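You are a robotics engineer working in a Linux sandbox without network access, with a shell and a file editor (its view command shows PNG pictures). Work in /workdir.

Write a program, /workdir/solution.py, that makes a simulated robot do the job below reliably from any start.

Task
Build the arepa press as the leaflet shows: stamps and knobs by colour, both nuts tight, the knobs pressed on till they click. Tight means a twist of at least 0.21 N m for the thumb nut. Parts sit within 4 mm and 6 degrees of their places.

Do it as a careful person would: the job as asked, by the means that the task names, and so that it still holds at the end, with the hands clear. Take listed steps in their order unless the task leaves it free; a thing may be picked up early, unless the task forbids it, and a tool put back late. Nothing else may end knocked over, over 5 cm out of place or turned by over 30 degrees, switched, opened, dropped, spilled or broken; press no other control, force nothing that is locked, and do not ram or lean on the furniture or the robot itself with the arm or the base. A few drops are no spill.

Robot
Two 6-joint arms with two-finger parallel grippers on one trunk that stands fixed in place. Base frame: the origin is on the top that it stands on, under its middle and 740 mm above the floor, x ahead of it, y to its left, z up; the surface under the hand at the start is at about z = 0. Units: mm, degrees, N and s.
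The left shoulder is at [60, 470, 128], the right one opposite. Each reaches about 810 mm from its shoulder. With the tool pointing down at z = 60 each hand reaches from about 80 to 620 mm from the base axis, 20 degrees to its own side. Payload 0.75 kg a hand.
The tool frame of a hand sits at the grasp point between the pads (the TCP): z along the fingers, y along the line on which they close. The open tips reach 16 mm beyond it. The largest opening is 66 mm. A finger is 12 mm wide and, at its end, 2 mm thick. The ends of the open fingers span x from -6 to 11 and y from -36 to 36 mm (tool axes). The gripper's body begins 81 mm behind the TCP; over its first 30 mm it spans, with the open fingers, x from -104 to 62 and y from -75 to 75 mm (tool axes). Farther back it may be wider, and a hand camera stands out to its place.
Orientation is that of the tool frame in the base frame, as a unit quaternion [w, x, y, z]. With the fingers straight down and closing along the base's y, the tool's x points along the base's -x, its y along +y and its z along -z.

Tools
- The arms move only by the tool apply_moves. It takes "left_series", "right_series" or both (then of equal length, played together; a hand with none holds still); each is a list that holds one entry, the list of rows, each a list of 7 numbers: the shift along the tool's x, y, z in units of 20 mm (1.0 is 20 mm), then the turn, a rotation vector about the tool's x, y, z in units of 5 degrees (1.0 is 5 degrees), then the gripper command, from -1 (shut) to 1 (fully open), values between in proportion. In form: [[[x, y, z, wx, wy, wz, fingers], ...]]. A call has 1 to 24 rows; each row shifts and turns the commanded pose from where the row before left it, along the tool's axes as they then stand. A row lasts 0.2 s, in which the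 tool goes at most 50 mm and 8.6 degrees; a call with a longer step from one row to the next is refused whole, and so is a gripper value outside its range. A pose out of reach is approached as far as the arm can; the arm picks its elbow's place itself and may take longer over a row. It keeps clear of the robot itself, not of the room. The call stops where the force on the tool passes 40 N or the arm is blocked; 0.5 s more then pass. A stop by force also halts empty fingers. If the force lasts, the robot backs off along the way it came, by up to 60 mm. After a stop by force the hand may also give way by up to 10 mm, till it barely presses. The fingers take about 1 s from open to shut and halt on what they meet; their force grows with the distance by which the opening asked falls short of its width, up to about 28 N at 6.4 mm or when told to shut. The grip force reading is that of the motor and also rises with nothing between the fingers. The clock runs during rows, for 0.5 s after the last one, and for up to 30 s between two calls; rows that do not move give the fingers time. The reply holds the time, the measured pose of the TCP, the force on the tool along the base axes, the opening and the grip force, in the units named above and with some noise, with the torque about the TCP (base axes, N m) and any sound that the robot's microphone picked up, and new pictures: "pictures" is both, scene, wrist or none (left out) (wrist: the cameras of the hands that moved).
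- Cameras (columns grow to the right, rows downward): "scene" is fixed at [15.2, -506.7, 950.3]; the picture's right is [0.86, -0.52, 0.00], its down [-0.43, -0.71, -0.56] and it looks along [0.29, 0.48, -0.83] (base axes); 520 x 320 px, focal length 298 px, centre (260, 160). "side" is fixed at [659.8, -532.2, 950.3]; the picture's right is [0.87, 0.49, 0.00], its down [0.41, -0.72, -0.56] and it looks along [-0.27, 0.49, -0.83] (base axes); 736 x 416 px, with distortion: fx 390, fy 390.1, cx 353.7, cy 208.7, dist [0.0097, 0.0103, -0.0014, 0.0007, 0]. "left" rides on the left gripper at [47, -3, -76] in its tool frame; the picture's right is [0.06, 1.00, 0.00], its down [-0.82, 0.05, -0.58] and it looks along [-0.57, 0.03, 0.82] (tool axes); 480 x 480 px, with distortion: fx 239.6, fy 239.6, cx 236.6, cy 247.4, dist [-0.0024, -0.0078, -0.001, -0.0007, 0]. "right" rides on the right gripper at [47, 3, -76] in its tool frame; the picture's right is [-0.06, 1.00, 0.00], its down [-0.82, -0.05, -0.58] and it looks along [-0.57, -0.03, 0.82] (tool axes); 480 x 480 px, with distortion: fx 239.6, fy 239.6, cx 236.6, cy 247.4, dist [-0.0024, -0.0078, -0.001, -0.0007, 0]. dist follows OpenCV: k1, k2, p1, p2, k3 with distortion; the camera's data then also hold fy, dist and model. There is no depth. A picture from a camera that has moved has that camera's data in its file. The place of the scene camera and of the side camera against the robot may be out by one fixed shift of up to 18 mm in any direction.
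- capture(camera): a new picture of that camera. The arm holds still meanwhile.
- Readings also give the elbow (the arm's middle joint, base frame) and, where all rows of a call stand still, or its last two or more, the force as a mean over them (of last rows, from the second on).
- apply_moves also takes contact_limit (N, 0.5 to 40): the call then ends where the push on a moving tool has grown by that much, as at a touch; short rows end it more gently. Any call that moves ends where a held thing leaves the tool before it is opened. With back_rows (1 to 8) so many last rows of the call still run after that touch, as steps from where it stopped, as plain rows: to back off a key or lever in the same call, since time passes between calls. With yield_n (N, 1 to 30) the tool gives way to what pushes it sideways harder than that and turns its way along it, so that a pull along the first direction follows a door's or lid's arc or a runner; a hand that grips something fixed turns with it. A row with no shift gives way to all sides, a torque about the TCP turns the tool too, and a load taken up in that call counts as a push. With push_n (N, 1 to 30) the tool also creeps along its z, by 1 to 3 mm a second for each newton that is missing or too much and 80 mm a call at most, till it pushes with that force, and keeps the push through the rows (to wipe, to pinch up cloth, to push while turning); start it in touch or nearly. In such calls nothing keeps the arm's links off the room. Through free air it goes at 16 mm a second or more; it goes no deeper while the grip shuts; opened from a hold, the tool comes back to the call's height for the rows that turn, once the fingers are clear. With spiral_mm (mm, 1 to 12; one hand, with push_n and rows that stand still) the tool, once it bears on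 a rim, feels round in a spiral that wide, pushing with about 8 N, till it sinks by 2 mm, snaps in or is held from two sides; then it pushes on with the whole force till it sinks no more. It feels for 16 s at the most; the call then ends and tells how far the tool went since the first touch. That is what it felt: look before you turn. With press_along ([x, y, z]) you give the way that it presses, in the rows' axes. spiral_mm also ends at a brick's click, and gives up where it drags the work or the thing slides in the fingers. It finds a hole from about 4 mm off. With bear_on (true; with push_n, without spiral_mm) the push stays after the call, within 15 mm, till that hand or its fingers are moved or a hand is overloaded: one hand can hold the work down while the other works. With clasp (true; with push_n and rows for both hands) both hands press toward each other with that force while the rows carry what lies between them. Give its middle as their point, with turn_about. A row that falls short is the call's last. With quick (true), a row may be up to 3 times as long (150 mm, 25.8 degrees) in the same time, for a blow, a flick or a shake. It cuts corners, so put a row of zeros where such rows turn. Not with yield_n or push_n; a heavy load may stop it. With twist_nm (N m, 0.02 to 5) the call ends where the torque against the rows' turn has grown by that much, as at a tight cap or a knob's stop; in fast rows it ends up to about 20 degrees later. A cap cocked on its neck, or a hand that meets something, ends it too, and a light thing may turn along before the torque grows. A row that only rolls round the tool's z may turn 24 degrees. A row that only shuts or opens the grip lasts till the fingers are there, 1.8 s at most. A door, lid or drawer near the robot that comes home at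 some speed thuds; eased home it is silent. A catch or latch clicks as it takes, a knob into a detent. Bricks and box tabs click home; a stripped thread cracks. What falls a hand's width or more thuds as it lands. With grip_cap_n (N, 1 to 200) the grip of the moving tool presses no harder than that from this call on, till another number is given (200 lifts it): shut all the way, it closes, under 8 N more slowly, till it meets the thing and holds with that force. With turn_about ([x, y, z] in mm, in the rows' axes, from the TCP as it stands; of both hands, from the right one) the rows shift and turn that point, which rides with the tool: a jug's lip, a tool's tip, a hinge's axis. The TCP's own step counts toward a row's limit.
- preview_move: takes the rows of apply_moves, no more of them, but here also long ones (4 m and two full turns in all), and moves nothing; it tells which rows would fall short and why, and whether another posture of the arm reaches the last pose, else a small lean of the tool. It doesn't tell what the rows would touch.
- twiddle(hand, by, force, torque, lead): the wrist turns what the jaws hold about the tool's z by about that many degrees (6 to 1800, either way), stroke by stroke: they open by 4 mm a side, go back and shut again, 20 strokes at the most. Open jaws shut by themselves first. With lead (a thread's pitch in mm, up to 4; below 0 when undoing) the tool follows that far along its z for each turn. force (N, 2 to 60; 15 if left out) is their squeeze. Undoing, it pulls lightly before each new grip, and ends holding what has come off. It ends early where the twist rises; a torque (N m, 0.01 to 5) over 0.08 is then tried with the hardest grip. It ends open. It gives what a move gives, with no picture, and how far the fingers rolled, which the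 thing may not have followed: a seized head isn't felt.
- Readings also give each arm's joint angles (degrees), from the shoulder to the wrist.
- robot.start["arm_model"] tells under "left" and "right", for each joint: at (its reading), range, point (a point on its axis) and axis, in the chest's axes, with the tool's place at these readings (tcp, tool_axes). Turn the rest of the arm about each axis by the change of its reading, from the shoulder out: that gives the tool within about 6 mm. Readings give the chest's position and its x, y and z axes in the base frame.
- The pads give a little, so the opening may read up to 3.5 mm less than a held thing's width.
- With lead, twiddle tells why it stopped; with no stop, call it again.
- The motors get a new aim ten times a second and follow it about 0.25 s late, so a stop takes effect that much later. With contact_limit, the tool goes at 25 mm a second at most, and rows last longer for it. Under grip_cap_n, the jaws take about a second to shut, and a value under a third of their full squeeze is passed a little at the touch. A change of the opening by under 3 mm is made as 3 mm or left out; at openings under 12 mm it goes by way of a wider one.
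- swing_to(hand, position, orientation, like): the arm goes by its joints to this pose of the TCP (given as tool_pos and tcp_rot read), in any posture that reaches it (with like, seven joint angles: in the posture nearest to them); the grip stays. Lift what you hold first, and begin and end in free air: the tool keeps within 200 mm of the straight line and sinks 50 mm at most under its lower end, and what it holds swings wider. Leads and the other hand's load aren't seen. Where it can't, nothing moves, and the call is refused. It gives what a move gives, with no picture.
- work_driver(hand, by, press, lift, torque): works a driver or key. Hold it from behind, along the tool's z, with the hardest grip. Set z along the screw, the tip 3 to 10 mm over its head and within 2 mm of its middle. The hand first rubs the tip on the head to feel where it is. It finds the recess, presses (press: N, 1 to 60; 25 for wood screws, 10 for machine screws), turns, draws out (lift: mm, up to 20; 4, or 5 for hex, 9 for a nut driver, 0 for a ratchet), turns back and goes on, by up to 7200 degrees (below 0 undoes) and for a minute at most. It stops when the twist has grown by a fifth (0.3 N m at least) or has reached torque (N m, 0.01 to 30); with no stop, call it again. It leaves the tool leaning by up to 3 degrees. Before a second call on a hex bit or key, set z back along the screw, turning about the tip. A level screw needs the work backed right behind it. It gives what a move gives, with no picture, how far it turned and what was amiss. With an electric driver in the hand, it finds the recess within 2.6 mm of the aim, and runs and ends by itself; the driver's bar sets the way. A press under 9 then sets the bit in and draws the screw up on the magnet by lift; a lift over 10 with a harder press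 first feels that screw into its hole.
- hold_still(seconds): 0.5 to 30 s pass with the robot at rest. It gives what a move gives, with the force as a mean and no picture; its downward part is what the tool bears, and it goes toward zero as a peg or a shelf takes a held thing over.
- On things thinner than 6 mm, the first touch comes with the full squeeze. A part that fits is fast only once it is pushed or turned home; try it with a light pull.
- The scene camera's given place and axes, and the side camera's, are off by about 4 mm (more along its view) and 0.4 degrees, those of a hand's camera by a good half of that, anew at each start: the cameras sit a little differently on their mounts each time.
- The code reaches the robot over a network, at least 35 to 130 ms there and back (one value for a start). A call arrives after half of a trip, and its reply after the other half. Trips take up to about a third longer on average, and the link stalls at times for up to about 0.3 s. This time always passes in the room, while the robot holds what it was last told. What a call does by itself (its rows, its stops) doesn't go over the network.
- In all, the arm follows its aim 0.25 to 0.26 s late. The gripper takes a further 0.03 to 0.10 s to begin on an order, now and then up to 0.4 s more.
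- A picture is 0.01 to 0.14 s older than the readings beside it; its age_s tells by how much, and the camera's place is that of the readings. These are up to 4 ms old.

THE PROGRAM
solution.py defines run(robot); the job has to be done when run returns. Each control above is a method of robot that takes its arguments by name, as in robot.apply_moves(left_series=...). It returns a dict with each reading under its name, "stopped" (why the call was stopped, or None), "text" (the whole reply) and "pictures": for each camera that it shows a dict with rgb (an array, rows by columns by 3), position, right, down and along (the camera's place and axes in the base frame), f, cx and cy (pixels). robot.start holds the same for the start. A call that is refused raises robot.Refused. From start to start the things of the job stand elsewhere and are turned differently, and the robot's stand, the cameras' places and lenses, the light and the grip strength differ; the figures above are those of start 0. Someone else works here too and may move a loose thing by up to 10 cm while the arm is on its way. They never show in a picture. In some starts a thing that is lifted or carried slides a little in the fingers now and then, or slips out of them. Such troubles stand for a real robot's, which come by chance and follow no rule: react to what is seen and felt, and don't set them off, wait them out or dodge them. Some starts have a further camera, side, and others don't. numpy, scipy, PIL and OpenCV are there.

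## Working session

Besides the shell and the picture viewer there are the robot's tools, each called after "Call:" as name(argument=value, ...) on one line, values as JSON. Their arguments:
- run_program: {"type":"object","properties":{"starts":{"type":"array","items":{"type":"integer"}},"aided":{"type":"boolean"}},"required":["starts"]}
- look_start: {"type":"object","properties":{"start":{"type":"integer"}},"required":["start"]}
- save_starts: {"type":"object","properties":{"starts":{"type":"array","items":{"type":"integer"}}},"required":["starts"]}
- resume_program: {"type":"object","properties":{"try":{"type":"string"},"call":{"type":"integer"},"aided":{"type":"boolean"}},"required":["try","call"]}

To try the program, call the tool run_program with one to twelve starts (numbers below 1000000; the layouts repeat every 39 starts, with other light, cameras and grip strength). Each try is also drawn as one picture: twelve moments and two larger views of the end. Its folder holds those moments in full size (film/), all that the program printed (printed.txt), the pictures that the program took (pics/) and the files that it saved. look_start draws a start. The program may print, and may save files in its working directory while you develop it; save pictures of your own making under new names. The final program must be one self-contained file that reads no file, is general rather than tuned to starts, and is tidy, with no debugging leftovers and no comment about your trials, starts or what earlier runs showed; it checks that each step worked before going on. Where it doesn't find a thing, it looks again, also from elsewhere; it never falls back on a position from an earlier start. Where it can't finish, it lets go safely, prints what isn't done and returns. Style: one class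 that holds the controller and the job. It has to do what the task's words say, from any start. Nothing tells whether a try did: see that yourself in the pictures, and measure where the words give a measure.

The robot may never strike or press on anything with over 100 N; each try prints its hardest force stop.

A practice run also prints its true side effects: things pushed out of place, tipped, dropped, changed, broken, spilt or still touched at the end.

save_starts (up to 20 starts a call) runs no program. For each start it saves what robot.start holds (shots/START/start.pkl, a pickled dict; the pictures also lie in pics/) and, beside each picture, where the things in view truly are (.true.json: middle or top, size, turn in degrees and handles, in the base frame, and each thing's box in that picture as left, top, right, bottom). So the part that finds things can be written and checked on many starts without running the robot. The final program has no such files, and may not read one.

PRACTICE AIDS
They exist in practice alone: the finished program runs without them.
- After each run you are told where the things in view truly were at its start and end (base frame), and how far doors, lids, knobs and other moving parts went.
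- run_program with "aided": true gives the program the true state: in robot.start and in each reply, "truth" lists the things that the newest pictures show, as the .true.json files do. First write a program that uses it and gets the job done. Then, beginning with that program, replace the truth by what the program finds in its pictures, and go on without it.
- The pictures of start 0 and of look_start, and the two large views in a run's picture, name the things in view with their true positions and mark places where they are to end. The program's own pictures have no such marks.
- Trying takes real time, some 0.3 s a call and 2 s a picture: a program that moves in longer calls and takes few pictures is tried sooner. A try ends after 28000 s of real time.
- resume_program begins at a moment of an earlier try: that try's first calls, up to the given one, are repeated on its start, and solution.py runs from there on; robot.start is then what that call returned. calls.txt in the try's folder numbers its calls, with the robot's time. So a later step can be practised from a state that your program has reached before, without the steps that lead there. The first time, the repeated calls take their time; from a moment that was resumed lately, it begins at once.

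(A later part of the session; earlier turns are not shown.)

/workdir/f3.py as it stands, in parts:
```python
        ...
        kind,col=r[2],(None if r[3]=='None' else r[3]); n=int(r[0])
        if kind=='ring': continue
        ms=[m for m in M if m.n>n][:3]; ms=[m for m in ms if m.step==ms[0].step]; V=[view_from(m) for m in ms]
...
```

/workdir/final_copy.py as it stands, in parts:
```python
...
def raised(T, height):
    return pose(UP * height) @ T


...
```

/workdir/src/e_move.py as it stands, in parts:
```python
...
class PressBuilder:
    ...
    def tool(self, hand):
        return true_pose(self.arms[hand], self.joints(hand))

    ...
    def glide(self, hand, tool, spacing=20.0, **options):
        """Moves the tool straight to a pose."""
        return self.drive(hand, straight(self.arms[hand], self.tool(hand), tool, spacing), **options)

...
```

Call:
run_program(starts=[71,100,101,102,103,104,105,106,107,108,109,111])

```text
start 71: the program ran to its end; ended at 1594 s after 738 calls; force stops 2, the hardest at 40 N; side effects: none; picture: runs/027_start71/film.png
truly, at the start (base frame, mm): arepa press bed middle [358.0, -138.0, 52.0], turned -89.0 degrees; mould ring middle [130.0, -69.0, 14.0], turned 112.0 degrees; yellow dough stamp middle [383.0, -441.0, 56.0], turned -91.0 degrees; mould ring middle [234.0, 353.0, 14.0], turned 89.0 degrees; red dough stamp middle [87.0, 224.0, 56.0], turned 112.0 degrees; mould ring middle [231.0, -528.0, 14.0], turned 158.0 degrees; green dough stamp middle [382.0, -523.0, 56.0], turned 83.0 degrees; mould ring middle [237.0, 147.0, 14.0], turned -107.0 degrees; blue dough stamp middle [334.0, 283.0, 56.0], turned 169.0 degrees; guide bridge middle [239.0, -253.0, 15.0], turned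 -97.0 degrees; spacer sleeve middle [537.0, 254.0, 28.0], turned -137.0 degrees; spacer sleeve middle [465.0, 12.0, 28.0], turned -29.0 degrees; yellow palm knob middle [383.0, 167.0, 15.0], turned -162.0 degrees; red palm knob middle [527.0, -431.0, 15.0], turned -175.0 degrees; green palm knob middle [523.0, 175.0, 15.0], turned -148.0 degrees; blue palm knob middle [501.0, -357.0, 15.0], turned 97.0 degrees
truly, at the end (base frame, mm): arepa press bed middle [358.0, -138.0, 52.0], turned -89.0 degrees; mould ring middle [360.0, -101.0, 29.0], turned 84.0 degrees; yellow dough stamp middle [358.0, -28.0, 71.0], turned -40.0 degrees; mould ring middle [358.0, -29.0, 29.0], turned -13.0 degrees; red dough stamp middle [360.0, -101.0, 71.0], turned 70.0 degrees; mould ring middle [360.0, -174.0, 29.0], turned -126.0 degrees; green dough stamp middle [361.0, -174.0, 71.0], turned 136.0 degrees; mould ring middle [362.0, -245.0, 29.0], turned -140.0 degrees; blue dough stamp middle [362.0, -246.0, 71.0], turned 61.0 degrees; guide bridge middle [360.0, -137.0, 82.0], turned -89.0 degrees; spacer sleeve middle [358.0, 24.0, 48.0], turned -168.0 degrees; spacer sleeve middle [362.0, -299.0, 48.0], turned -33.0 degrees; yellow palm knob middle [358.0, -28.0, 130.0], turned -179.0 degrees; red palm knob middle [360.0, -101.0, 130.0], turned -135.0 degrees; green palm knob middle [361.0, -174.0, 130.0], turned 141.0 degrees; blue palm knob middle [362.0, -246.0, 130.0], turned 119.0 degrees
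all steps done

start 100: the program ran to its end; ended at 1606 s after 759 calls; force stops 0; side effects: none; picture: runs/027_start100/film.png
truly, at the start (base frame, mm): arepa press bed middle [422.0, -120.0, 52.0], turned -89.0 degrees; mould ring middle [358.0, -513.0, 14.0], turned 18.0 degrees; yellow dough stamp middle [157.0, -361.0, 56.0], turned -44.0 degrees; mould ring middle [251.0, 105.0, 14.0], turned 26.0 degrees; red dough stamp middle [317.0, 270.0, 56.0], turned -103.0 degrees; mould ring middle [603.0, -542.0, 14.0], turned -33.0 degrees; green dough stamp middle [413.0, -427.0, 56.0], turned -74.0 degrees; mould ring middle [653.0, 63.0, 14.0], turned -54.0 degrees; blue dough stamp middle [495.0, 262.0, 56.0], turned -44.0 degrees; guide bridge middle [147.0, -130.0, 6.0], turned -97.0 degrees; spacer sleeve middle [217.0, -78.0, 28.0], turned -51.0 degrees; spacer sleeve middle [520.0, -552.0, 28.0], turned 58.0 degrees; yellow palm knob middle [498.0, 172.0, 15.0], turned -12.0 degrees; red palm knob middle [519.0, -471.0, 15.0], turned -92.0 degrees; green palm knob middle [410.0, 165.0, 15.0], turned 137.0 degrees; blue palm knob middle [484.0, -358.0, 15.0], turned 154.0 degrees
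truly, at the end (base frame, mm): arepa press bed middle [422.0, -120.0, 52.0], turned -89.0 degrees; mould ring middle [424.0, -157.0, 29.0], turned 94.0 degrees; yellow dough stamp middle [422.0, -12.0, 71.0], turned 126.0 degrees; mould ring middle [422.0, -11.0, 29.0], turned 6.0 degrees; red dough stamp middle [422.0, -84.0, 71.0], turned -149.0 degrees; mould ring middle [425.0, -228.0, 29.0], turned 36.0 degrees; green dough stamp middle [423.0, -156.0, 71.0], turned -38.0 degrees; mould ring middle [423.0, -84.0, 29.0], turned -131.0 degrees; blue dough stamp middle [425.0, -228.0, 71.0], turned -114.0 degrees; guide bridge middle [423.0, -120.0, 82.0], turned -89.0 degrees; spacer sleeve middle [421.0, 42.0, 48.0], turned -27.0 degrees; spacer sleeve middle [425.0, -282.0, 48.0], turned 140.0 degrees; yellow palm knob middle [422.0, -12.0, 130.0], turned -32.0 degrees; red palm knob middle [422.0, -84.0, 130.0], turned -46.0 degrees; green palm knob middle [423.0, -156.0, 130.0], turned 80.0 degrees; blue palm knob middle [425.0, -228.0, 130.0], turned -143.0 degrees
all steps done

start 101: the program ran to its end; ended at 1746 s after 820 calls; force stops 0; side effects: none; picture: runs/027_start101/film.png
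truly, at the start (base frame, mm): arepa press bed middle [376.0, -131.0, 52.0], turned -88.0 degrees; mould ring middle [145.0, -317.0, 14.0], turned 51.0 degrees; yellow dough stamp middle [243.0, -281.0, 56.0], turned -97.0 degrees; mould ring middle [263.0, 86.0, 14.0], turned -168.0 degrees; red dough stamp middle [133.0, 210.0, 56.0], turned 22.0 degrees; mould ring middle [516.0, -256.0, 14.0], turned -102.0 degrees; green dough stamp middle [363.0, -530.0, 56.0], turned -150.0 degrees; mould ring middle [588.0, 208.0, 14.0], turned -163.0 degrees; blue dough stamp middle [315.0, 208.0, 56.0], turned 174.0 degrees; guide bridge middle [148.0, -44.0, 6.0], turned 96.0 degrees; spacer sleeve middle [527.0, 49.0, 28.0], turned 157.0 degrees; spacer sleeve middle [540.0, -460.0, 28.0], turned -89.0 degrees; yellow palm knob middle [499.0, 306.0, 15.0], turned 120.0 degrees; red palm knob middle [444.0, -426.0, 15.0], turned -55.0 degrees; green palm knob middle [507.0, 109.0, 15.0], turned -36.0 degrees; blue palm knob middle [610.0, -400.0, 15.0], turned -93.0 degrees
truly, at the end (base frame, mm): arepa press bed middle [376.0, -131.0, 52.0], turned -88.0 degrees; mould ring middle [381.0, -238.0, 29.0], turned 73.0 degrees; yellow dough stamp middle [373.0, -21.0, 71.0], turned -86.0 degrees; mould ring middle [377.0, -94.0, 29.0], turned 174.0 degrees; red dough stamp middle [377.0, -94.0, 71.0], turned 5.0 degrees; mould ring middle [379.0, -166.0, 29.0], turned -98.0 degrees; green dough stamp middle [378.0, -166.0, 71.0], turned 175.0 degrees; mould ring middle [374.0, -22.0, 29.0], turned 136.0 degrees; blue dough stamp middle [382.0, -237.0, 71.0], turned 117.0 degrees; guide bridge middle [378.0, -130.0, 82.0], turned 92.0 degrees; spacer sleeve middle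 [372.0, 32.0, 48.0], turned 146.0 degrees; spacer sleeve middle [384.0, -292.0, 48.0], turned -17.0 degrees; yellow palm knob middle [373.0, -21.0, 130.0], turned 82.0 degrees; red palm knob middle [377.0, -94.0, 130.0], turned -7.0 degrees; green palm knob middle [378.0, -166.0, 130.0], turned -97.0 degrees; blue palm knob middle [382.0, -237.0, 130.0], turned -65.0 degrees
Trouble: the stamp slipped out of the fingers
all steps done

start 102: the program ran to its end; ended at 1499 s after 692 calls; force stops 1, the hardest at 40 N; side effects: none; picture: runs/027_start102/film.png
truly, at the start (base frame, mm): arepa press bed middle [412.0, -78.0, 52.0], turned -82.0 degrees; mould ring middle [654.0, -355.0, 14.0], turned 76.0 degrees; yellow dough stamp middle [190.0, -382.0, 56.0], turned 9.0 degrees; mould ring middle [173.0, 274.0, 14.0], turned -175.0 degrees; red dough stamp middle [400.0, 321.0, 56.0], turned 30.0 degrees; mould ring middle [344.0, -320.0, 14.0], turned 98.0 degrees; green dough stamp middle [343.0, -509.0, 56.0], turned 89.0 degrees; mould ring middle [251.0, 148.0, 14.0], turned -88.0 degrees; blue dough stamp middle [486.0, 279.0, 56.0], turned -144.0 degrees; guide bridge middle [201.0, -64.0, 14.0], turned -60.0 degrees; spacer sleeve middle [553.0, 97.0, 28.0], turned -130.0 degrees; spacer sleeve middle [539.0, -32.0, 28.0], turned -83.0 degrees; yellow palm knob middle [721.0, 264.0, 15.0], turned 32.0 degrees; red palm knob middle [541.0, -509.0, 15.0], turned -171.0 degrees; green palm knob middle [479.0, 193.0, 15.0], turned -45.0 degrees; blue palm knob middle [471.0, -346.0, 15.0], turned -153.0 degrees
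truly, at the end (base frame, mm): arepa press bed middle [412.0, -78.0, 52.0], turned -82.0 degrees; mould ring middle [430.0, -184.0, 29.0], turned -15.0 degrees; yellow dough stamp middle [398.0, 29.0, 71.0], turned -179.0 degrees; mould ring middle [399.0, 30.0, 29.0], turned -168.0 degrees; red dough stamp middle [409.0, -42.0, 71.0], turned -5.0 degrees; mould ring middle [419.0, -113.0, 29.0], turned 130.0 degrees; green dough stamp middle [418.0, -112.0, 71.0], turned 145.0 degrees; mould ring middle [409.0, -42.0, 29.0], turned -85.0 degrees; blue dough stamp middle [430.0, -184.0, 71.0], turned 143.0 degrees; guide bridge middle [414.0, -77.0, 82.0], turned -82.0 degrees; spacer sleeve middle [390.0, 83.0, 48.0], turned -144.0 degrees; spacer sleeve middle [437.0, -238.0, 48.0], turned -72.0 degrees; yellow palm knob middle [398.0, 29.0, 130.0], turned -4.0 degrees; red palm knob middle [409.0, -42.0, 130.0], turned -117.0 degrees; green palm knob middle [418.0, -112.0, 130.0], turned -108.0 degrees; blue palm knob middle [430.0, -184.0, 130.0], turned -117.0 degrees
all steps done

start 103: the program ran to its end; ended at 1444 s after 672 calls; force stops 0; side effects: none; picture: runs/027_start103/film.png
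truly, at the start (base frame, mm): arepa press bed middle [411.0, 24.0, 52.0], turned -92.0 degrees; mould ring middle [339.0, -205.0, 14.0], turned 1.0 degrees; yellow dough stamp middle [163.0, -347.0, 56.0], turned 180.0 degrees; mould ring middle [268.0, 372.0, 14.0], turned -89.0 degrees; red dough stamp middle [279.0, 265.0, 56.0], turned 138.0 degrees; mould ring middle [482.0, -338.0, 14.0], turned 94.0 degrees; green dough stamp middle [255.0, -437.0, 56.0], turned 38.0 degrees; mould ring middle [485.0, 300.0, 14.0], turned 6.0 degrees; blue dough stamp middle [404.0, 300.0, 56.0], turned -122.0 degrees; guide bridge middle [229.0, 9.0, 14.0], turned -64.0 degrees; spacer sleeve middle [553.0, 370.0, 28.0], turned 90.0 degrees; spacer sleeve middle [416.0, -380.0, 28.0], turned -158.0 degrees; yellow palm knob middle [566.0, 234.0, 15.0], turned 108.0 degrees; red palm knob middle [595.0, -363.0, 15.0], turned -130.0 degrees; green palm knob middle [549.0, 100.0, 15.0], turned 56.0 degrees; blue palm knob middle [557.0, -274.0, 15.0], turned 139.0 degrees
truly, at the end (base frame, mm): arepa press bed middle [411.0, 24.0, 52.0], turned -92.0 degrees; mould ring middle [412.0, -11.0, 29.0], turned 14.0 degrees; yellow dough stamp middle [418.0, 132.0, 71.0], turned 69.0 degrees; mould ring middle [419.0, 131.0, 29.0], turned -117.0 degrees; red dough stamp middle [415.0, 60.0, 71.0], turned 132.0 degrees; mould ring middle [408.0, -84.0, 29.0], turned 124.0 degrees; green dough stamp middle [411.0, -11.0, 71.0], turned 73.0 degrees; mould ring middle [414.0, 60.0, 29.0], turned -23.0 degrees; blue dough stamp middle [408.0, -84.0, 71.0], turned 156.0 degrees; guide bridge middle [413.0, 24.0, 82.0], turned -92.0 degrees; spacer sleeve middle [420.0, 186.0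, 48.0], turned 22.0 degrees; spacer sleeve middle [406.0, -138.0, 48.0], turned -96.0 degrees; yellow palm knob middle [418.0, 132.0, 130.0], turned 88.0 degrees; red palm knob middle [415.0, 60.0, 130.0], turned -42.0 degrees; green palm knob middle [411.0, -11.0, 130.0], turned 69.0 degrees; blue palm knob middle [408.0, -84.0, 130.0], turned 169.0 degrees
all steps done

start 104: the program ran to its end; ended at 1397 s after 671 calls; force stops 0; side effects: none; picture: runs/027_start104/film.png
truly, at the start (base frame, mm): arepa press bed middle [409.0, 1.0, 52.0], turned -96.0 degrees; mould ring middle [259.0, -307.0, 14.0], turned 152.0 degrees; yellow dough stamp middle [164.0, -354.0, 56.0], turned -115.0 degrees; mould ring middle [261.0, 140.0, 14.0], turned -88.0 degrees; red dough stamp middle [119.0, 302.0, 56.0], turned -56.0 degrees; mould ring middle [620.0, -302.0, 14.0], turned 79.0 degrees; green dough stamp middle [361.0, -305.0, 56.0], turned -99.0 degrees; mould ring middle [353.0, 253.0, 14.0], turned 160.0 degrees; blue dough stamp middle [328.0, 350.0, 56.0], turned -57.0 degrees; guide bridge middle [161.0, -93.0, 6.0], turned 94.0 degrees; spacer sleeve middle [522.0, 291.0, 28.0], turned -146.0 degrees; spacer sleeve middle [256.0, -180.0, 28.0], turned -44.0 degrees; yellow palm knob middle [616.0, 244.0, 15.0], turned 28.0 degrees; red palm knob middle [510.0, -338.0, 15.0], turned 74.0 degrees; green palm knob middle [540.0, 124.0, 15.0], turned -74.0 degrees; blue palm knob middle [484.0, -258.0, 15.0], turned 74.0 degrees
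truly, at the end (base frame, mm): arepa press bed middle [409.0, 1.0, 52.0], turned -96.0 degrees; mould ring middle [400.0, -106.0, 29.0], turned 147.0 degrees; yellow dough stamp middle [421.0, 108.0, 71.0], turned 94.0 degrees; mould ring middle [415.0, 36.0, 29.0], turned -96.0 degrees; red dough stamp middle [414.0, 36.0, 71.0], turned 175.0 degrees; mould ring middle [408.0, -34.0, 29.0], turned 113.0 degrees; green dough stamp middle [407.0, -34.0, 71.0], turned -78.0 degrees; mould ring middle [422.0, 108.0, 29.0], turned 152.0 degrees; blue dough stamp middle [399.0, -106.0, 71.0], turned -122.0 degrees; guide bridge middle [410.0, 1.0, 82.0], turned 85.0 degrees; spacer sleeve middle [426.0, 162.0, 48.0], turned 162.0 degrees; spacer sleeve middle [395.0, -160.0, 48.0], turned -42.0 degrees; yellow palm knob middle [421.0, 108.0, 130.0], turned 4.0 degrees; red palm knob middle [414.0, 36.0, 130.0], turned 110.0 degrees; green palm knob middle [407.0, -34.0, 130.0], turned -33.0 degrees; blue palm knob middle [399.0, -106.0, 130.0], turned 94.0 degrees
all steps done

start 105: the program ran to its end; ended at 1618 s after 750 calls; force stops 0; side effects: none; picture: runs/027_start105/film.png
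truly, at the start (base frame, mm): arepa press bed middle [393.0, -98.0, 52.0], turned -93.0 degrees; mould ring middle [213.0, -425.0, 14.0], turned 155.0 degrees; yellow dough stamp middle [353.0, -524.0, 56.0], turned -19.0 degrees; mould ring middle [525.0, 8.0, 14.0], turned 165.0 degrees; red dough stamp middle [237.0, 283.0, 56.0], turned 71.0 degrees; mould ring middle [316.0, -398.0, 14.0], turned -76.0 degrees; green dough stamp middle [477.0, -514.0, 56.0], turned 34.0 degrees; mould ring middle [201.0, -71.0, 14.0], turned 35.0 degrees; blue dough stamp middle [425.0, 340.0, 56.0], turned -96.0 degrees; guide bridge middle [285.0, -120.0, 18.0], turned -90.0 degrees; spacer sleeve middle [655.0, 247.0, 28.0], turned 78.0 degrees; spacer sleeve middle [397.0, -372.0, 28.0], turned -177.0 degrees; yellow palm knob middle [528.0, 281.0, 15.0], turned -90.0 degrees; red palm knob middle [591.0, -428.0, 15.0], turned 128.0 degrees; green palm knob middle [482.0, 181.0, 15.0], turned 66.0 degrees; blue palm knob middle [511.0, -343.0, 15.0], turned 33.0 degrees
truly, at the end (base frame, mm): arepa press bed middle [393.0, -98.0, 52.0], turned -93.0 degrees; mould ring middle [388.0, -205.0, 29.0], turned 70.0 degrees; yellow dough stamp middle [401.0, 11.0, 71.0], turned 45.0 degrees; mould ring middle [401.0, 11.0, 29.0], turned 177.0 degrees; red dough stamp middle [397.0, -62.0, 71.0], turned 24.0 degrees; mould ring middle [393.0, -134.0, 29.0], turned -39.0 degrees; green dough stamp middle [393.0, -134.0, 71.0], turned 88.0 degrees; mould ring middle [397.0, -62.0, 29.0], turned 16.0 degrees; blue dough stamp middle [389.0, -205.0, 71.0], turned 177.0 degrees; guide bridge middle [395.0, -97.0, 82.0], turned -93.0 degrees; spacer sleeve middle [406.0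, 64.0, 48.0], turned 55.0 degrees; spacer sleeve middle [385.0, -259.0, 48.0], turned -139.0 degrees; yellow palm knob middle [401.0, 11.0, 130.0], turned -123.0 degrees; red palm knob middle [397.0, -62.0, 130.0], turned 174.0 degrees; green palm knob middle [393.0, -134.0, 130.0], turned 0.0 degrees; blue palm knob middle [389.0, -205.0, 130.0], turned 57.0 degrees
Trouble: the nut slipped out of the fingers
all steps done

start 106: the program ran to its end; ended at 1422 s after 671 calls; force stops 0; side effects: none; picture: runs/027_start106/film.png
truly, at the start (base frame, mm): arepa press bed middle [381.0, 27.0, 52.0], turned -88.0 degrees; mould ring middle [261.0, -156.0, 14.0], turned -5.0 degrees; yellow dough stamp middle [72.0, -318.0, 56.0], turned 128.0 degrees; mould ring middle [236.0, 271.0, 14.0], turned -90.0 degrees; red dough stamp middle [180.0, 363.0, 56.0], turned -97.0 degrees; mould ring middle [315.0, -445.0, 14.0], turned 84.0 degrees; green dough stamp middle [380.0, -274.0, 56.0], turned 177.0 degrees; mould ring middle [77.0, 295.0, 14.0], turned -176.0 degrees; blue dough stamp middle [293.0, 388.0, 56.0], turned 47.0 degrees; guide bridge middle [181.0, 57.0, 16.0], turned 62.0 degrees; spacer sleeve middle [437.0, 481.0, 28.0], turned 2.0 degrees; spacer sleeve middle [280.0, -347.0, 28.0], turned -74.0 degrees; yellow palm knob middle [380.0, 268.0, 15.0], turned 105.0 degrees; red palm knob middle [344.0, -369.0, 15.0], turned -51.0 degrees; green palm knob middle [481.0, 283.0, 15.0], turned -68.0 degrees; blue palm knob middle [504.0, -138.0, 15.0], turned 154.0 degrees
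truly, at the end (base frame, mm): arepa press bed middle [381.0, 28.0, 52.0], turned -88.0 degrees; mould ring middle [384.0, -8.0, 29.0], turned -2.0 degrees; yellow dough stamp middle [379.0, 136.0, 71.0], turned -62.0 degrees; mould ring middle [382.0, 64.0, 29.0], turned -88.0 degrees; red dough stamp middle [382.0, 63.0, 71.0], turned 85.0 degrees; mould ring middle [386.0, -80.0, 29.0], turned 129.0 degrees; green dough stamp middle [384.0, -7.0, 71.0], turned -160.0 degrees; mould ring middle [378.0, 135.0, 29.0], turned 149.0 degrees; blue dough stamp middle [387.0, -80.0, 71.0], turned -13.0 degrees; guide bridge middle [383.0, 28.0, 82.0], turned 92.0 degrees; spacer sleeve middle [377.0, 189.0, 48.0], turned -70.0 degrees; spacer sleeve middle [388.0, -135.0, 48.0], turned -37.0 degrees; yellow palm knob middle [379.0, 136.0, 130.0], turned 120.0 degrees; red palm knob middle [382.0, 63.0, 130.0], turned 19.0 degrees; green palm knob middle [384.0, -7.0, 130.0], turned -102.0 degrees; blue palm knob middle [387.0, -80.0, 130.0], turned 168.0 degrees
all steps done

start 107: the program ran to its end; ended at 1435 s after 683 calls; force stops 0; side effects: none; picture: runs/027_start107/film.png
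truly, at the start (base frame, mm): arepa press bed middle [399.0, -88.0, 52.0], turned -85.0 degrees; mould ring middle [161.0, -233.0, 14.0], turned -36.0 degrees; yellow dough stamp middle [185.0, -331.0, 56.0], turned -59.0 degrees; mould ring middle [258.0, 122.0, 14.0], turned -17.0 degrees; red dough stamp middle [288.0, 294.0, 56.0], turned 115.0 degrees; mould ring middle [591.0, -105.0, 14.0], turned -85.0 degrees; green dough stamp middle [341.0, -416.0, 56.0], turned 158.0 degrees; mould ring middle [399.0, 161.0, 14.0], turned -70.0 degrees; blue dough stamp middle [443.0, 299.0, 56.0], turned -11.0 degrees; guide bridge middle [275.0, -138.0, 18.0], turned -88.0 degrees; spacer sleeve middle [386.0, 234.0, 28.0], turned -43.0 degrees; spacer sleeve middle [476.0, -334.0, 28.0], turned -12.0 degrees; yellow palm knob middle [522.0, 322.0, 15.0], turned 95.0 degrees; red palm knob middle [413.0, -482.0, 15.0], turned 163.0 degrees; green palm knob middle [538.0, 179.0, 15.0], turned -68.0 degrees; blue palm knob middle [555.0, -358.0, 15.0], turned 125.0 degrees
truly, at the end (base frame, mm): arepa press bed middle [399.0, -88.0, 52.0], turned -85.0 degrees; mould ring middle [404.0, -124.0, 29.0], turned -42.0 degrees; yellow dough stamp middle [391.0, 20.0, 71.0], turned 174.0 degrees; mould ring middle [398.0, -52.0, 29.0], turned -39.0 degrees; red dough stamp middle [398.0, -52.0, 71.0], turned 97.0 degrees; mould ring middle [411.0, -195.0, 29.0], turned -173.0 degrees; green dough stamp middle [404.0, -124.0, 71.0], turned -168.0 degrees; mould ring middle [392.0, 20.0, 29.0], turned -134.0 degrees; blue dough stamp middle [411.0, -195.0, 71.0], turned -95.0 degrees; guide bridge middle [401.0, -88.0, 82.0], turned -85.0 degrees; spacer sleeve middle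 [386.0, 74.0, 48.0], turned -59.0 degrees; spacer sleeve middle [416.0, -249.0, 48.0], turned 52.0 degrees; yellow palm knob middle [391.0, 20.0, 130.0], turned 57.0 degrees; red palm knob middle [398.0, -52.0, 130.0], turned -145.0 degrees; green palm knob middle [404.0, -124.0, 130.0], turned -140.0 degrees; blue palm knob middle [411.0, -195.0, 130.0], turned 165.0 degrees
all steps done

start 108: the program ran to its end; ended at 1449 s after 658 calls; force stops 0; side effects: none; picture: runs/027_start108/film.png
truly, at the start (base frame, mm): arepa press bed middle [312.0, -27.0, 52.0], turned -91.0 degrees; mould ring middle [87.0, -294.0, 14.0], turned 78.0 degrees; yellow dough stamp middle [204.0, -378.0, 56.0], turned -116.0 degrees; mould ring middle [189.0, 209.0, 14.0], turned -21.0 degrees; red dough stamp middle [196.0, 363.0, 56.0], turned -139.0 degrees; mould ring middle [240.0, -281.0, 14.0], turned -54.0 degrees; green dough stamp middle [318.0, -440.0, 56.0], turned -63.0 degrees; mould ring middle [102.0, 16.0, 14.0], turned 14.0 degrees; blue dough stamp middle [331.0, 262.0, 56.0], turned 156.0 degrees; guide bridge middle [191.0, -27.0, 18.0], turned -90.0 degrees; spacer sleeve middle [426.0, -54.0, 28.0], turned 93.0 degrees; spacer sleeve middle [451.0, -217.0, 28.0], turned -146.0 degrees; yellow palm knob middle [374.0, 357.0, 15.0], turned -39.0 degrees; red palm knob middle [478.0, -438.0, 15.0], turned -147.0 degrees; green palm knob middle [506.0, 273.0, 15.0], turned -96.0 degrees; blue palm knob middle [377.0, -260.0, 15.0], turned -102.0 degrees
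truly, at the end (base frame, mm): arepa press bed middle [312.0, -27.0, 52.0], turned -91.0 degrees; mould ring middle [311.0, -135.0, 29.0], turned 142.0 degrees; yellow dough stamp middle [317.0, 81.0, 71.0], turned 140.0 degrees; mould ring middle [317.0, 81.0, 29.0], turned 32.0 degrees; red dough stamp middle [316.0, 7.0, 71.0], turned -28.0 degrees; mould ring middle [313.0, -64.0, 29.0], turned -13.0 degrees; green dough stamp middle [313.0, -63.0, 71.0], turned -14.0 degrees; mould ring middle [315.0, 8.0, 29.0], turned -107.0 degrees; blue dough stamp middle [312.0, -135.0, 71.0], turned 65.0 degrees; guide bridge middle [314.0, -28.0, 82.0], turned -91.0 degrees; spacer sleeve middle [318.0, 135.0, 48.0], turned 103.0 degrees; spacer sleeve middle [310.0, -189.0, 48.0], turned -93.0 degrees; yellow palm knob middle [317.0, 81.0, 130.0], turned -75.0 degrees; red palm knob middle [316.0, 7.0, 130.0], turned -90.0 degrees; green palm knob middle [313.0, -63.0, 130.0], turned -136.0 degrees; blue palm knob middle [312.0, -135.0, 130.0], turned -52.0 degrees
all steps done

start 109: the program ran to its end; ended at 1406 s after 666 calls; force stops 0; side effects: none; picture: runs/027_start109/film.png
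truly, at the start (base frame, mm): arepa press bed middle [326.0, -63.0, 52.0], turned -87.0 degrees; mould ring middle [47.0, -261.0, 14.0], turned 132.0 degrees; yellow dough stamp middle [192.0, -413.0, 56.0], turned -30.0 degrees; mould ring middle [283.0, 411.0, 14.0], turned 135.0 degrees; red dough stamp middle [69.0, 234.0, 56.0], turned 26.0 degrees; mould ring middle [257.0, -297.0, 14.0], turned 177.0 degrees; green dough stamp middle [270.0, -519.0, 56.0], turned -178.0 degrees; mould ring middle [64.0, 109.0, 14.0], turned -89.0 degrees; blue dough stamp middle [228.0, 226.0, 56.0], turned 164.0 degrees; guide bridge middle [134.0, -79.0, 18.0], turned 90.0 degrees; spacer sleeve middle [435.0, -29.0, 28.0], turned 101.0 degrees; spacer sleeve middle [350.0, -316.0, 28.0], turned 70.0 degrees; yellow palm knob middle [483.0, 228.0, 15.0], turned 17.0 degrees; red palm knob middle [352.0, -496.0, 15.0], turned -122.0 degrees; green palm knob middle [395.0, 165.0, 15.0], turned -1.0 degrees; blue palm knob middle [455.0, -329.0, 15.0], turned -109.0 degrees
truly, at the end (base frame, mm): arepa press bed middle [326.0, -63.0, 52.0], turned -87.0 degrees; mould ring middle [329.0, -98.0, 29.0], turned 88.0 degrees; yellow dough stamp middle [323.0, 45.0, 71.0], turned -137.0 degrees; mould ring middle [323.0, 46.0, 29.0], turned 92.0 degrees; red dough stamp middle [326.0, -27.0, 71.0], turned 48.0 degrees; mould ring middle [333.0, -170.0, 29.0], turned 154.0 degrees; green dough stamp middle [329.0, -98.0, 71.0], turned -110.0 degrees; mould ring middle [326.0, -27.0, 29.0], turned -92.0 degrees; blue dough stamp middle [333.0, -170.0, 71.0], turned 124.0 degrees; guide bridge middle [328.0, -63.0, 82.0], turned 93.0 degrees; spacer sleeve middle [320.0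, 98.0, 48.0], turned 112.0 degrees; spacer sleeve middle [335.0, -225.0, 48.0], turned 112.0 degrees; yellow palm knob middle [323.0, 45.0, 130.0], turned -12.0 degrees; red palm knob middle [326.0, -27.0, 130.0], turned -58.0 degrees; green palm knob middle [329.0, -98.0, 130.0], turned -79.0 degrees; blue palm knob middle [333.0, -170.0, 130.0], turned -83.0 degrees
all steps done

start 111: the program ran to its end; ended at 1456 s after 688 calls; force stops 0; side effects: none; picture: runs/027_start111/film.png
truly, at the start (base frame, mm): arepa press bed middle [368.0, -70.0, 52.0], turned -90.0 degrees; mould ring middle [352.0, -309.0, 14.0], turned -73.0 degrees; yellow dough stamp middle [279.0, -425.0, 56.0], turned -110.0 degrees; mould ring middle [407.0, 248.0, 14.0], turned 175.0 degrees; red dough stamp middle [111.0, 227.0, 56.0], turned -110.0 degrees; mould ring middle [37.0, -314.0, 14.0], turned -17.0 degrees; green dough stamp middle [407.0, -437.0, 56.0], turned -96.0 degrees; mould ring middle [510.0, 231.0, 14.0], turned 88.0 degrees; blue dough stamp middle [291.0, 365.0, 56.0], turned -118.0 degrees; guide bridge middle [278.0, -94.0, 6.0], turned -91.0 degrees; spacer sleeve middle [180.0, 147.0, 28.0], turned 130.0 degrees; spacer sleeve middle [284.0, -312.0, 28.0], turned -91.0 degrees; yellow palm knob middle [321.0, 210.0, 15.0], turned -44.0 degrees; red palm knob middle [440.0, -332.0, 15.0], turned 20.0 degrees; green palm knob middle [474.0, 158.0, 15.0], turned -83.0 degrees; blue palm knob middle [481.0, -232.0, 15.0], turned 63.0 degrees
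truly, at the end (base frame, mm): arepa press bed middle [368.0, -70.0, 52.0], turned -90.0 degrees; mould ring middle [370.0, -106.0, 29.0], turned -52.0 degrees; yellow dough stamp middle [369.0, 38.0, 71.0], turned 0.0 degrees; mould ring middle [370.0, 38.0, 29.0], turned 156.0 degrees; red dough stamp middle [370.0, -33.0, 71.0], turned -92.0 degrees; mould ring middle [370.0, -178.0, 29.0], turned 138.0 degrees; green dough stamp middle [369.0, -106.0, 71.0], turned -52.0 degrees; mould ring middle [371.0, -34.0, 29.0], turned 64.0 degrees; blue dough stamp middle [369.0, -177.0, 71.0], turned 133.0 degrees; guide bridge middle [370.0, -69.0, 82.0], turned -90.0 degrees; spacer sleeve middle [370.0, 92.0, 48.0], turned 121.0 degrees; spacer sleeve middle [369.0, -232.0, 48.0], turned -57.0 degrees; yellow palm knob middle [369.0, 38.0, 130.0], turned -56.0 degrees; red palm knob middle [370.0, -33.0, 130.0], turned 53.0 degrees; green palm knob middle [369.0, -106.0, 130.0], turned -148.0 degrees; blue palm knob middle [369.0, -177.0, 130.0], turned 78.0 degrees
all steps done
```

```bash
cd /workdir && ls runs/027_start105 | grep -v state | tr '\n' ' '; ls runs/027_start105/film | tr '\n' ' '; echo; cat runs/027_start105/printed.txt | cut -c1-200; ./sm 027; python - <<'E'
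import glob
for d in sorted(glob.glob('/workdir/runs/027_start*')):
    L=[l.split() for l in open(d+'/notes.txt')]
    out=[];last=None
    for p in L:
        if len(p)>2 and p[1]=='twist': last=p[2]
        if len(p)>4 and p[1]=='stroke' and p[4]=='True': out.append(last)
    print(d[-3:],out,'clicks',sum('click' in ' '.join(p) or 'snap' in ' '.join(p) for p in L),'lineups',sum(len(p)>1 and p[1]=='line_up' for p in L))
E
```

```text
calls.txt film film.png log.pkl meta.pkl notes.txt pics printed.txt solution.py 00_0s.png 01_45s.png 02_94s.png 03_162s.png 04_258s.png 05_369s.png 06_573s.png 07_789s.png 08_1001s.png 09_1177s.png 10_1454s.png 11_1618s.png 
Trouble: the nut slipped out of the fingers
all steps done
100:  insp 0 spir 1 plans 23
101:  235 the held thing left the tool; 235 TROUBLE the stamp slipped out of the fingers ; insp 3 spir 1 plans 28
102:  99 the right tool went since the first touch: [1.0, 1.5, -3.0] the fo; insp 0 spir 4 plans 20
103:  insp 0 spir 1 plans 21
104:  insp 1 spir 1 plans 20
105:  372 the held thing left the tool; 372 TROUBLE the nut slipped out of the fingers ; insp 1 spir 0 plans 25
106:  insp 0 spir 1 plans 20
107:  insp 0 spir 1 plans 20
108:  insp 0 spir 2 plans 19
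109:  insp 0 spir 1 plans 20
111:  545 right hand out of reach: the arm can't take that pose from this p; insp 0 spir 2 plans 21
71:  440 the force on the tool passed its limit at 40 N (the readings are ; 466 the force on the tool passed its limit at 40 N (the readings are ; insp 0 spir 1 plans 22
100 ['0.63', '0.61'] clicks 4 lineups 96
101 ['0.59', '0.58'] clicks 4 lineups 86
102 ['0.62', '0.59'] clicks 4 lineups 79
103 ['0.65', '0.63'] clicks 4 lineups 61
104 ['0.66', '0.56'] clicks 4 lineups 60
105 ['0.43', '0.55'] clicks 4 lineups 63
106 ['0.58', '0.48'] clicks 4 lineups 77
107 ['0.64', '0.54'] clicks 4 lineups 77
108 ['0.5', '0.61'] clicks 4 lineups 70
109 ['0.52', '0.78'] clicks 4 lineups 80
111 ['0.64', '0.72'] clicks 4 lineups 73
t71 ['0.62', '0.62'] clicks 4 lineups 75
```

View /workdir/runs/027_start105/film.png

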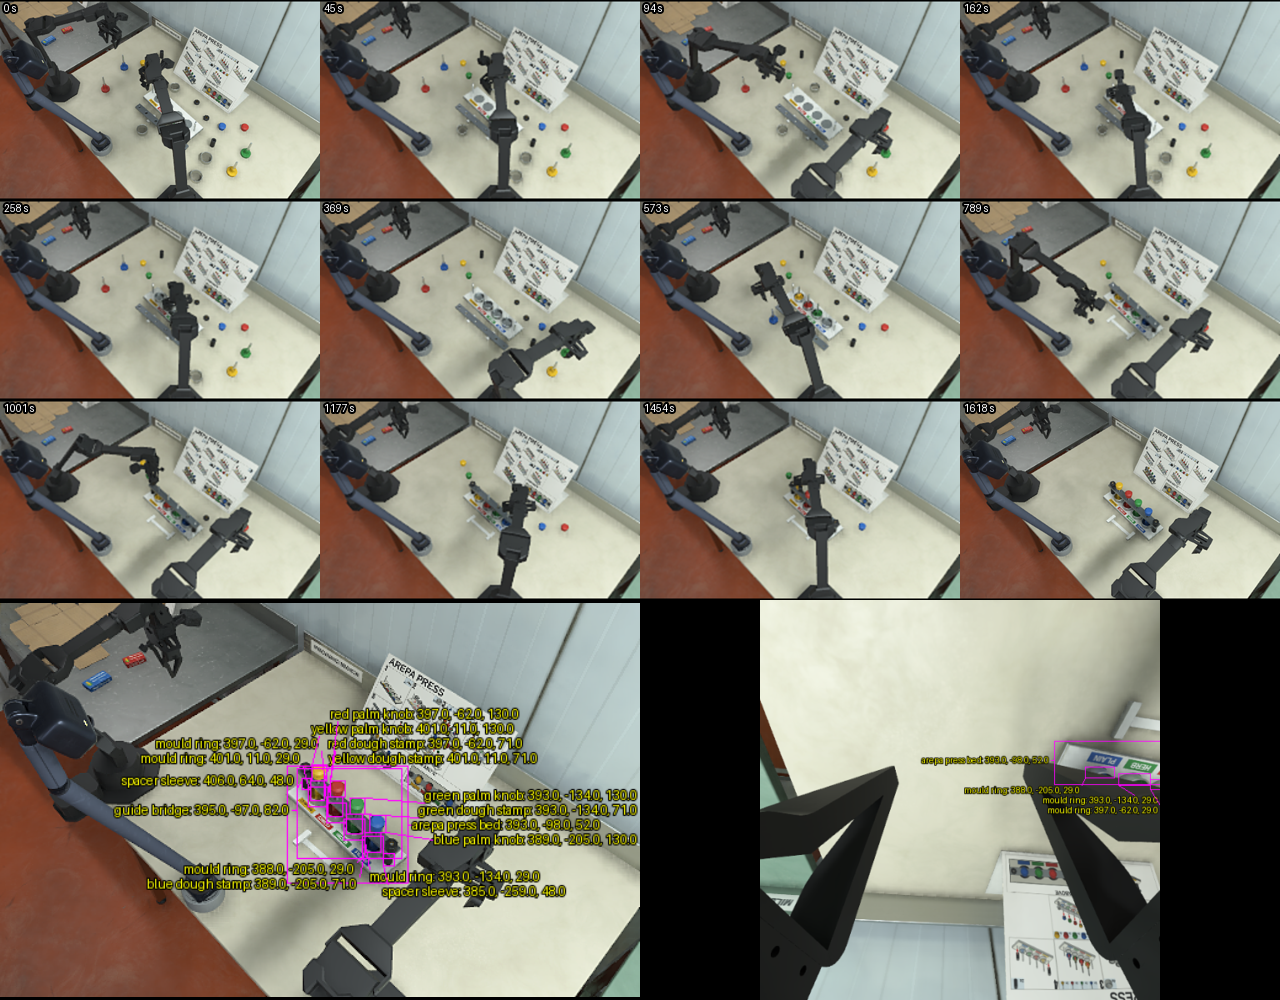

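```bash
cd /workdir && ./ln 027_start111 536 556; ./lg 027_start111 543 548; echo; ./ln 027_start102 94 112; echo; grep -n -B3 -A3 inspect runs/027_start104/notes.txt | cut -c1-150; cat tmp/dropexp.py
```

```text
 538 came down [-0.7 1.5 1.7]
 !! 542 stopped in row 5 (right hand): the torque grew by the amount asked
 543 twist 0.59 29.82
 544 twist 0.72 32.23
 544 stroke 197.42 28.1 True 97.69
 !! 545 right hand out of reach, approached as far as the arm can: row 1 (row 1: the arm can't take that pose from this posture; short by 0.0 mm and 3
 546 risen 111.95
 549 nut 195 0.61 [161.7 0.4 88. ]
 550 STATE 13 t 1180.2 real 1641
 550 PLAN knob yellow -108.0 [317.2 216.5 0. ] 0 left 8 0.5 True
 554 refind [-0.5 -0.1 1. ] 43 1.0
 556 refind [ 0.2 -0.2 -0.1] 66 1.0
543 r 2 d 0 0 0 0 0 3 |p 371.8 -234.1 113.4 |F -1 -3 -1 |o 28 |j 38 10 100 -3 71 30 
544 r 2 d 0 0 0 0 0 3 |p 371.7 -234.1 113.4 |F 2 1 3 |o 28 |j 38 10 100 -3 71 32 
545 r 2 d 0 0 0 0 0 0 |p 371.8 -234.1 113.5 |F -1 -0 -0 |o 44 |j 38 10 100 -3 71 32 
546 r 2 d -1 -1 -26 -0 -1 0 |p 370.8 -235.2 127.6 |F 1 -0 -8 |o 44 |j 38 9 97 -3 75 32 
547 r 1 d 0 0 0 0 0 0 |p 370.8 -235.2 127.7 |F 1 -1 -8 |o 44 |j 38 9 97 -3 75 32 
548 r 8 d 0 0 0 0 0 -150 |p 371.9 -234.3 130.4 |F 7 6 -2 |o 44 |j 38 9 97 -3 75 -118 

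 97 lined [-1.1 0.8 28.1]
 98 sunk [ 0.1 -0. 17.1] [-6.0, -11.1, 4.1]
 !! 99 the right tool went since the first touch: [1.0, 1.5, -3.0] stopped in row 2 (right hand): the force on the tool passed its limit at 40 N (the 
 99 spiral [-2.4 1.9 10.5] [-9.5, -14.4, -3.1]
 100 down [-1.8 0.9 10.4] [16.9, 25.5, 3.0]
 101 wiggled [-0.8 1.1 10.5] [15.9, 21.9, 5.0]
 105 bed 112 0.87 [-0.4 0.2 -0.2 -0.2 -0.5 -0.2]
 105 home 116 0.74 [ 2.4 -1.8 1. ] 6.05
 107 bed 112 0.87 [-0.4 0.2 -0.2 -0.2 -0.5 -0.2]
 107 bed 166 0.94 [ 0.3 0. -0.6 -0.2 -0.2 -0.2]
 107 home 229 0.73 [ 0.7 0.3 -1.4] 0.17
 107 STATE 1 t 238.9 real 264
 107 PLAN ring None -36.0 [249.1 148.3 0. ] 0 left 22 2.1 True
 111 refind [-0.1 0. -0.1] 64 0.97

267-   438 close_in 22.0 1 [ 0.8 -0.4  2.2]
268-   439 close_in 0.0 0 [ 1.8 -0.2  1.7]
269-   440 gripped 0.0 24.6
270:   452 inspect nut None [ 506.7 -130.6   18. ] 3 209 0.97 [ 509.3 -130.1    0. ] 0.0
271-   452 PLAN nut None 162.0 [ 509.3 -130.1    0. ] 0 right 8 1.2 True
272-   454 refind [0.9 0.2 0.3] 35 1.0
273-   456 refind [-0.3 -0.3  1.1] 58 1.0

def AFTER(b):
    import random
    global STEP
    rnd=random.Random(int(b.bed[0,3]*10))
    K=lambda k:[p for p in b.parts if p.kind==k]
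    todo=K('stamp')[:2]+K('sleeve')+K('nut')+K('knob')[1:]+K('ring')[:1]+K('bridge')
    for k,part in enumerate(todo):
      STEP=100+k; kind,col=part.kind,part.colour
      if not any(p is part for p in b.parts): continue
      try:
        takes=b.grips(part,part.pose,itertools.product(HANDS,LEANS+FAR_LEANS))
        if not takes: b.note('RESULT no take',part.kind); continue
        hand,lean=min(takes,key=takes.get); plan=SimpleNamespace(hand=hand,lean=lean,take_yaw=takes[hand,lean][1])
        b.note('FIRST',part.kind,part.colour,part.pose[:3,3],hand,lean)
        if not b.take(part,plan): b.note('RESULT first take failed',kind); continue
        b.glide(hand,raised(b.tool(hand),70))
        if kind=='nut':
            T=b.tool(hand); goal=readings_for(b.arms[hand],nudged(T,np.r_[0,0,0,T[:3,1]*radians(rnd.choice([35,50]))],T[:3,3]))
            if reach_cost(b.arms[hand],goal)<np.inf: b.drive(hand,[goal])
        part.pose=b.tool(hand)@part.in_hand; b.note('RELEASE',part.pose[:3,3])
        b.held=None; b.lost=part; b.set_fingers(hand,66)
      except RuntimeError as e: b.note('TROUBLE',e)
      old=[p for p in b.parts if p is not part]; t0=b.reply['time_s']; story=[]
      for r in range(6):
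        try:
            b.free_hand()
            if b.lost: p,b.lost=b.lost,None; b.search(kind,col,p)
            new=[p for p in b.stock(kind,col) if not any(p is o for o in old)]
            if not new: story.append('notfound'); break
            p=new[0]; story.append(round(tilt_deg(p.pose)))
            if not has_fallen(p):
                v=b.look_at(b.nearest_hand(p.pose[:3,3]),p.pose[:3,3])
                if v and not b.refind(p,v): story.append('unseen'); b.search(kind,col,p); continue
                break
            plan=b.plan_turning(p,b.nearest_hand(p.pose[:3,3]))
            if not plan: story.append('noplan'); break
            b.note('PLAN',p.pose[:3,3],plan.hand,plan.lean,plan.take_yaw,plan.cost,plan.where[:3,3],tilt_deg(plan.where))
            if b.take(p,plan): b.set_down(p,plan)
            else: story.append('missed')
        except RuntimeError as e: b.note('TROUBLE',e); story.append('trouble')
      tr=[(t['tilt'],t['centre']) for t in b.robot.truth if kind in t['name'] and (col or '') in t['name'] and (not new or norm(t['centre'][:2]-new[0].pose[:2,3])<40)]
      b.note('RESULT',kind,col,story,tr,round(b.reply['time_s']-t0))
    b.park(b.busy_hand)
```

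```bash
cd /workdir && for d in runs/0{18,19,20,21,22,23,24,25,26,27}_start*; do if grep -q "slipped" $d/notes.txt 2>/dev/null; then echo "$d $(grep -o 'the [a-z]* slipped' $d/notes.txt | awk '{print $2}' | tr '\n' ' ') | $(tail -1 $d/printed.txt | cut -c1-60) | $(grep inspect $d/notes.txt | tail -1 | sed 's/  */ /g' | cut -c1-120)"; fi; done; df -h /workdir | tail -1; du -sh runs
```

```text
runs/022_start42 ring  | all steps done |  151 inspect ring None [ 318.5 -265.2 42. ] 3
runs/022_start47 ring  | failed in step 3 RuntimeError('the ring could not be fitted' |  1345 inspect ring None [ 437.4 -300.9 42. ] 3
runs/023_start76 stamp  | all steps done |  314 inspect stamp blue [383.8 441.2 18. ] 3 238 0.94 [373.8 429.3 26.3] 101.0
runs/025_start61 ring  | failed in step 3 RuntimeError('not fitted') | 
runs/025_start64 stamp  | all steps done |  632 inspect knob yellow [567.8 236.5 18. ] 3 158 1.0 [567.9 236.3 0. ] 0.0
runs/025_start67 bridge  | all steps done | 
runs/025_start70 ring bridge  | all steps done | 
runs/026_start78 stamp  | all steps done |  242 inspect stamp green [ 328. -474.8 18. ] 3 222 0.9 [ 331.8 -475.5 0. ] 0.0
runs/027_start101 stamp  | all steps done |  285 inspect stamp green [ 262.3 -427.9 18. ] 2 155 0.9 [ 277.7 -420.5 26.3] 101.0
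runs/027_start105 nut  | all steps done |  384 inspect nut None [183.6 78.9 18. ] 3 220 0.98 [184.2 77.3 17.5] 180.0
/dev/vda        252G  5.9G   76G   8% /
4.3G	runs
```

```bash
cd /workdir && ./mk "LAST=0" "$(cat tmp/dropexp.py)" && echo ok
```

```text
ok
```

```bash
cd /workdir && python - <<'E'
s=open('tmp/dropexp.py').read()
s=s.replace("todo=K('stamp')[:2]+K('sleeve')+K('nut')+K('knob')[1:]+K('ring')[:1]+K('bridge')","todo=K('ring')+K('sleeve')")
s=s.replace("b.glide(hand,raised(b.tool(hand),70))","b.glide(hand,raised(b.tool(hand),90))")
s=s.replace("if kind=='nut':","if kind=='ring':").replace("rnd.choice([35,50])","rnd.choice([40,55,70])")
open('tmp/dropring.py','w').write(s)
E
./mk "LAST=0" "$(cat tmp/dropring.py)" && echo ok
```

```text
ok
```

Call:
run_program(starts=[103,107,109], aided=true)

```text
start 103: the program ran to its end; ended at 587 s after 257 calls; force stops 0; side effects: none; picture: runs/028_start103/film.png
truly, at the start (base frame, mm): arepa press bed middle [411.0, 24.0, 52.0], turned -92.0 degrees; mould ring middle [339.0, -205.0, 14.0], turned 1.0 degrees; yellow dough stamp middle [163.0, -347.0, 56.0], turned 180.0 degrees; mould ring middle [268.0, 372.0, 14.0], turned -89.0 degrees; red dough stamp middle [279.0, 265.0, 56.0], turned 138.0 degrees; mould ring middle [482.0, -338.0, 14.0], turned 94.0 degrees; green dough stamp middle [255.0, -437.0, 56.0], turned 38.0 degrees; mould ring middle [485.0, 300.0, 14.0], turned 6.0 degrees; blue dough stamp middle [404.0, 300.0, 56.0], turned -122.0 degrees; guide bridge middle [229.0, 9.0, 14.0], turned -64.0 degrees; spacer sleeve middle [553.0, 370.0, 28.0], turned 90.0 degrees; spacer sleeve middle [416.0, -380.0, 28.0], turned -158.0 degrees; yellow palm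 knob middle [566.0, 234.0, 15.0], turned 108.0 degrees; red palm knob middle [595.0, -363.0, 15.0], turned -130.0 degrees; green palm knob middle [549.0, 100.0, 15.0], turned 56.0 degrees; blue palm knob middle [557.0, -274.0, 15.0], turned 139.0 degrees
truly, at the end (base frame, mm): arepa press bed middle [411.0, 24.0, 52.0], turned -92.0 degrees; mould ring middle [239.0, -271.0, 14.0], turned -125.0 degrees; yellow dough stamp middle [163.0, -347.0, 56.0], turned 180.0 degrees; mould ring middle [260.0, 358.0, 14.0], turned -94.0 degrees; red dough stamp middle [279.0, 265.0, 56.0], turned 138.0 degrees; mould ring middle [525.0, -328.0, 14.0], turned 113.0 degrees; green dough stamp middle [255.0, -437.0, 56.0], turned 38.0 degrees; mould ring middle [458.0, 275.0, 14.0], turned -54.0 degrees; blue dough stamp middle [398.0, 301.0, 56.0], turned -120.0 degrees; guide bridge middle [229.0, 9.0, 14.0], turned -64.0 degrees; spacer sleeve middle [585.0, 426.0, 28.0], turned -14.0 degrees; spacer sleeve middle [123.0, -233.0, 28.0], turned -127.0 degrees; yellow palm knob middle [566.0, 234.0, 15.0], turned 108.0 degrees; red palm knob middle [595.0, -363.0, 15.0], turned -130.0 degrees; green palm knob middle [549.0, 100.0, 15.0], turned 56.0 degrees; blue palm knob middle [557.0, -274.0, 15.0], turned 139.0 degrees
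all steps done

start 107: the program ran to its end; ended at 926 s after 431 calls; force stops 0; side effects: ap ring1 on the floor; picture: runs/028_start107/film.png
truly, at the start (base frame, mm): arepa press bed middle [399.0, -88.0, 52.0], turned -85.0 degrees; mould ring middle [161.0, -233.0, 14.0], turned -36.0 degrees; yellow dough stamp middle [185.0, -331.0, 56.0], turned -59.0 degrees; mould ring middle [258.0, 122.0, 14.0], turned -17.0 degrees; red dough stamp middle [288.0, 294.0, 56.0], turned 115.0 degrees; mould ring middle [591.0, -105.0, 14.0], turned -85.0 degrees; green dough stamp middle [341.0, -416.0, 56.0], turned 158.0 degrees; mould ring middle [399.0, 161.0, 14.0], turned -70.0 degrees; blue dough stamp middle [443.0, 299.0, 56.0], turned -11.0 degrees; guide bridge middle [275.0, -138.0, 18.0], turned -88.0 degrees; spacer sleeve middle [386.0, 234.0, 28.0], turned -43.0 degrees; spacer sleeve middle [476.0, -334.0, 28.0], turned -12.0 degrees; yellow palm knob middle [522.0, 322.0, 15.0], turned 95.0 degrees; red palm knob middle [413.0, -482.0, 15.0], turned 163.0 degrees; green palm knob middle [538.0, 179.0, 15.0], turned -68.0 degrees; blue palm knob middle [555.0, -358.0, 15.0], turned 125.0 degrees
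truly, at the end (base frame, mm): 
all steps done

start 109: the program ran to its end; ended at 797 s after 350 calls; force stops 0; side effects: none; picture: runs/028_start109/film.png
truly, at the start (base frame, mm): arepa press bed middle [326.0, -63.0, 52.0], turned -87.0 degrees; mould ring middle [47.0, -261.0, 14.0], turned 132.0 degrees; yellow dough stamp middle [192.0, -413.0, 56.0], turned -30.0 degrees; mould ring middle [283.0, 411.0, 14.0], turned 135.0 degrees; red dough stamp middle [69.0, 234.0, 56.0], turned 26.0 degrees; mould ring middle [257.0, -297.0, 14.0], turned 177.0 degrees; green dough stamp middle [270.0, -519.0, 56.0], turned -178.0 degrees; mould ring middle [64.0, 109.0, 14.0], turned -89.0 degrees; blue dough stamp middle [228.0, 226.0, 56.0], turned 164.0 degrees; guide bridge middle [134.0, -79.0, 18.0], turned 90.0 degrees; spacer sleeve middle [435.0, -29.0, 28.0], turned 101.0 degrees; spacer sleeve middle [350.0, -316.0, 28.0], turned 70.0 degrees; yellow palm knob middle [483.0, 228.0, 15.0], turned 17.0 degrees; red palm knob middle [352.0, -496.0, 15.0], turned -122.0 degrees; green palm knob middle [395.0, 165.0, 15.0], turned -1.0 degrees; blue palm knob middle [455.0, -329.0, 15.0], turned -109.0 degrees
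truly, at the end (base frame, mm): 
all steps done
```

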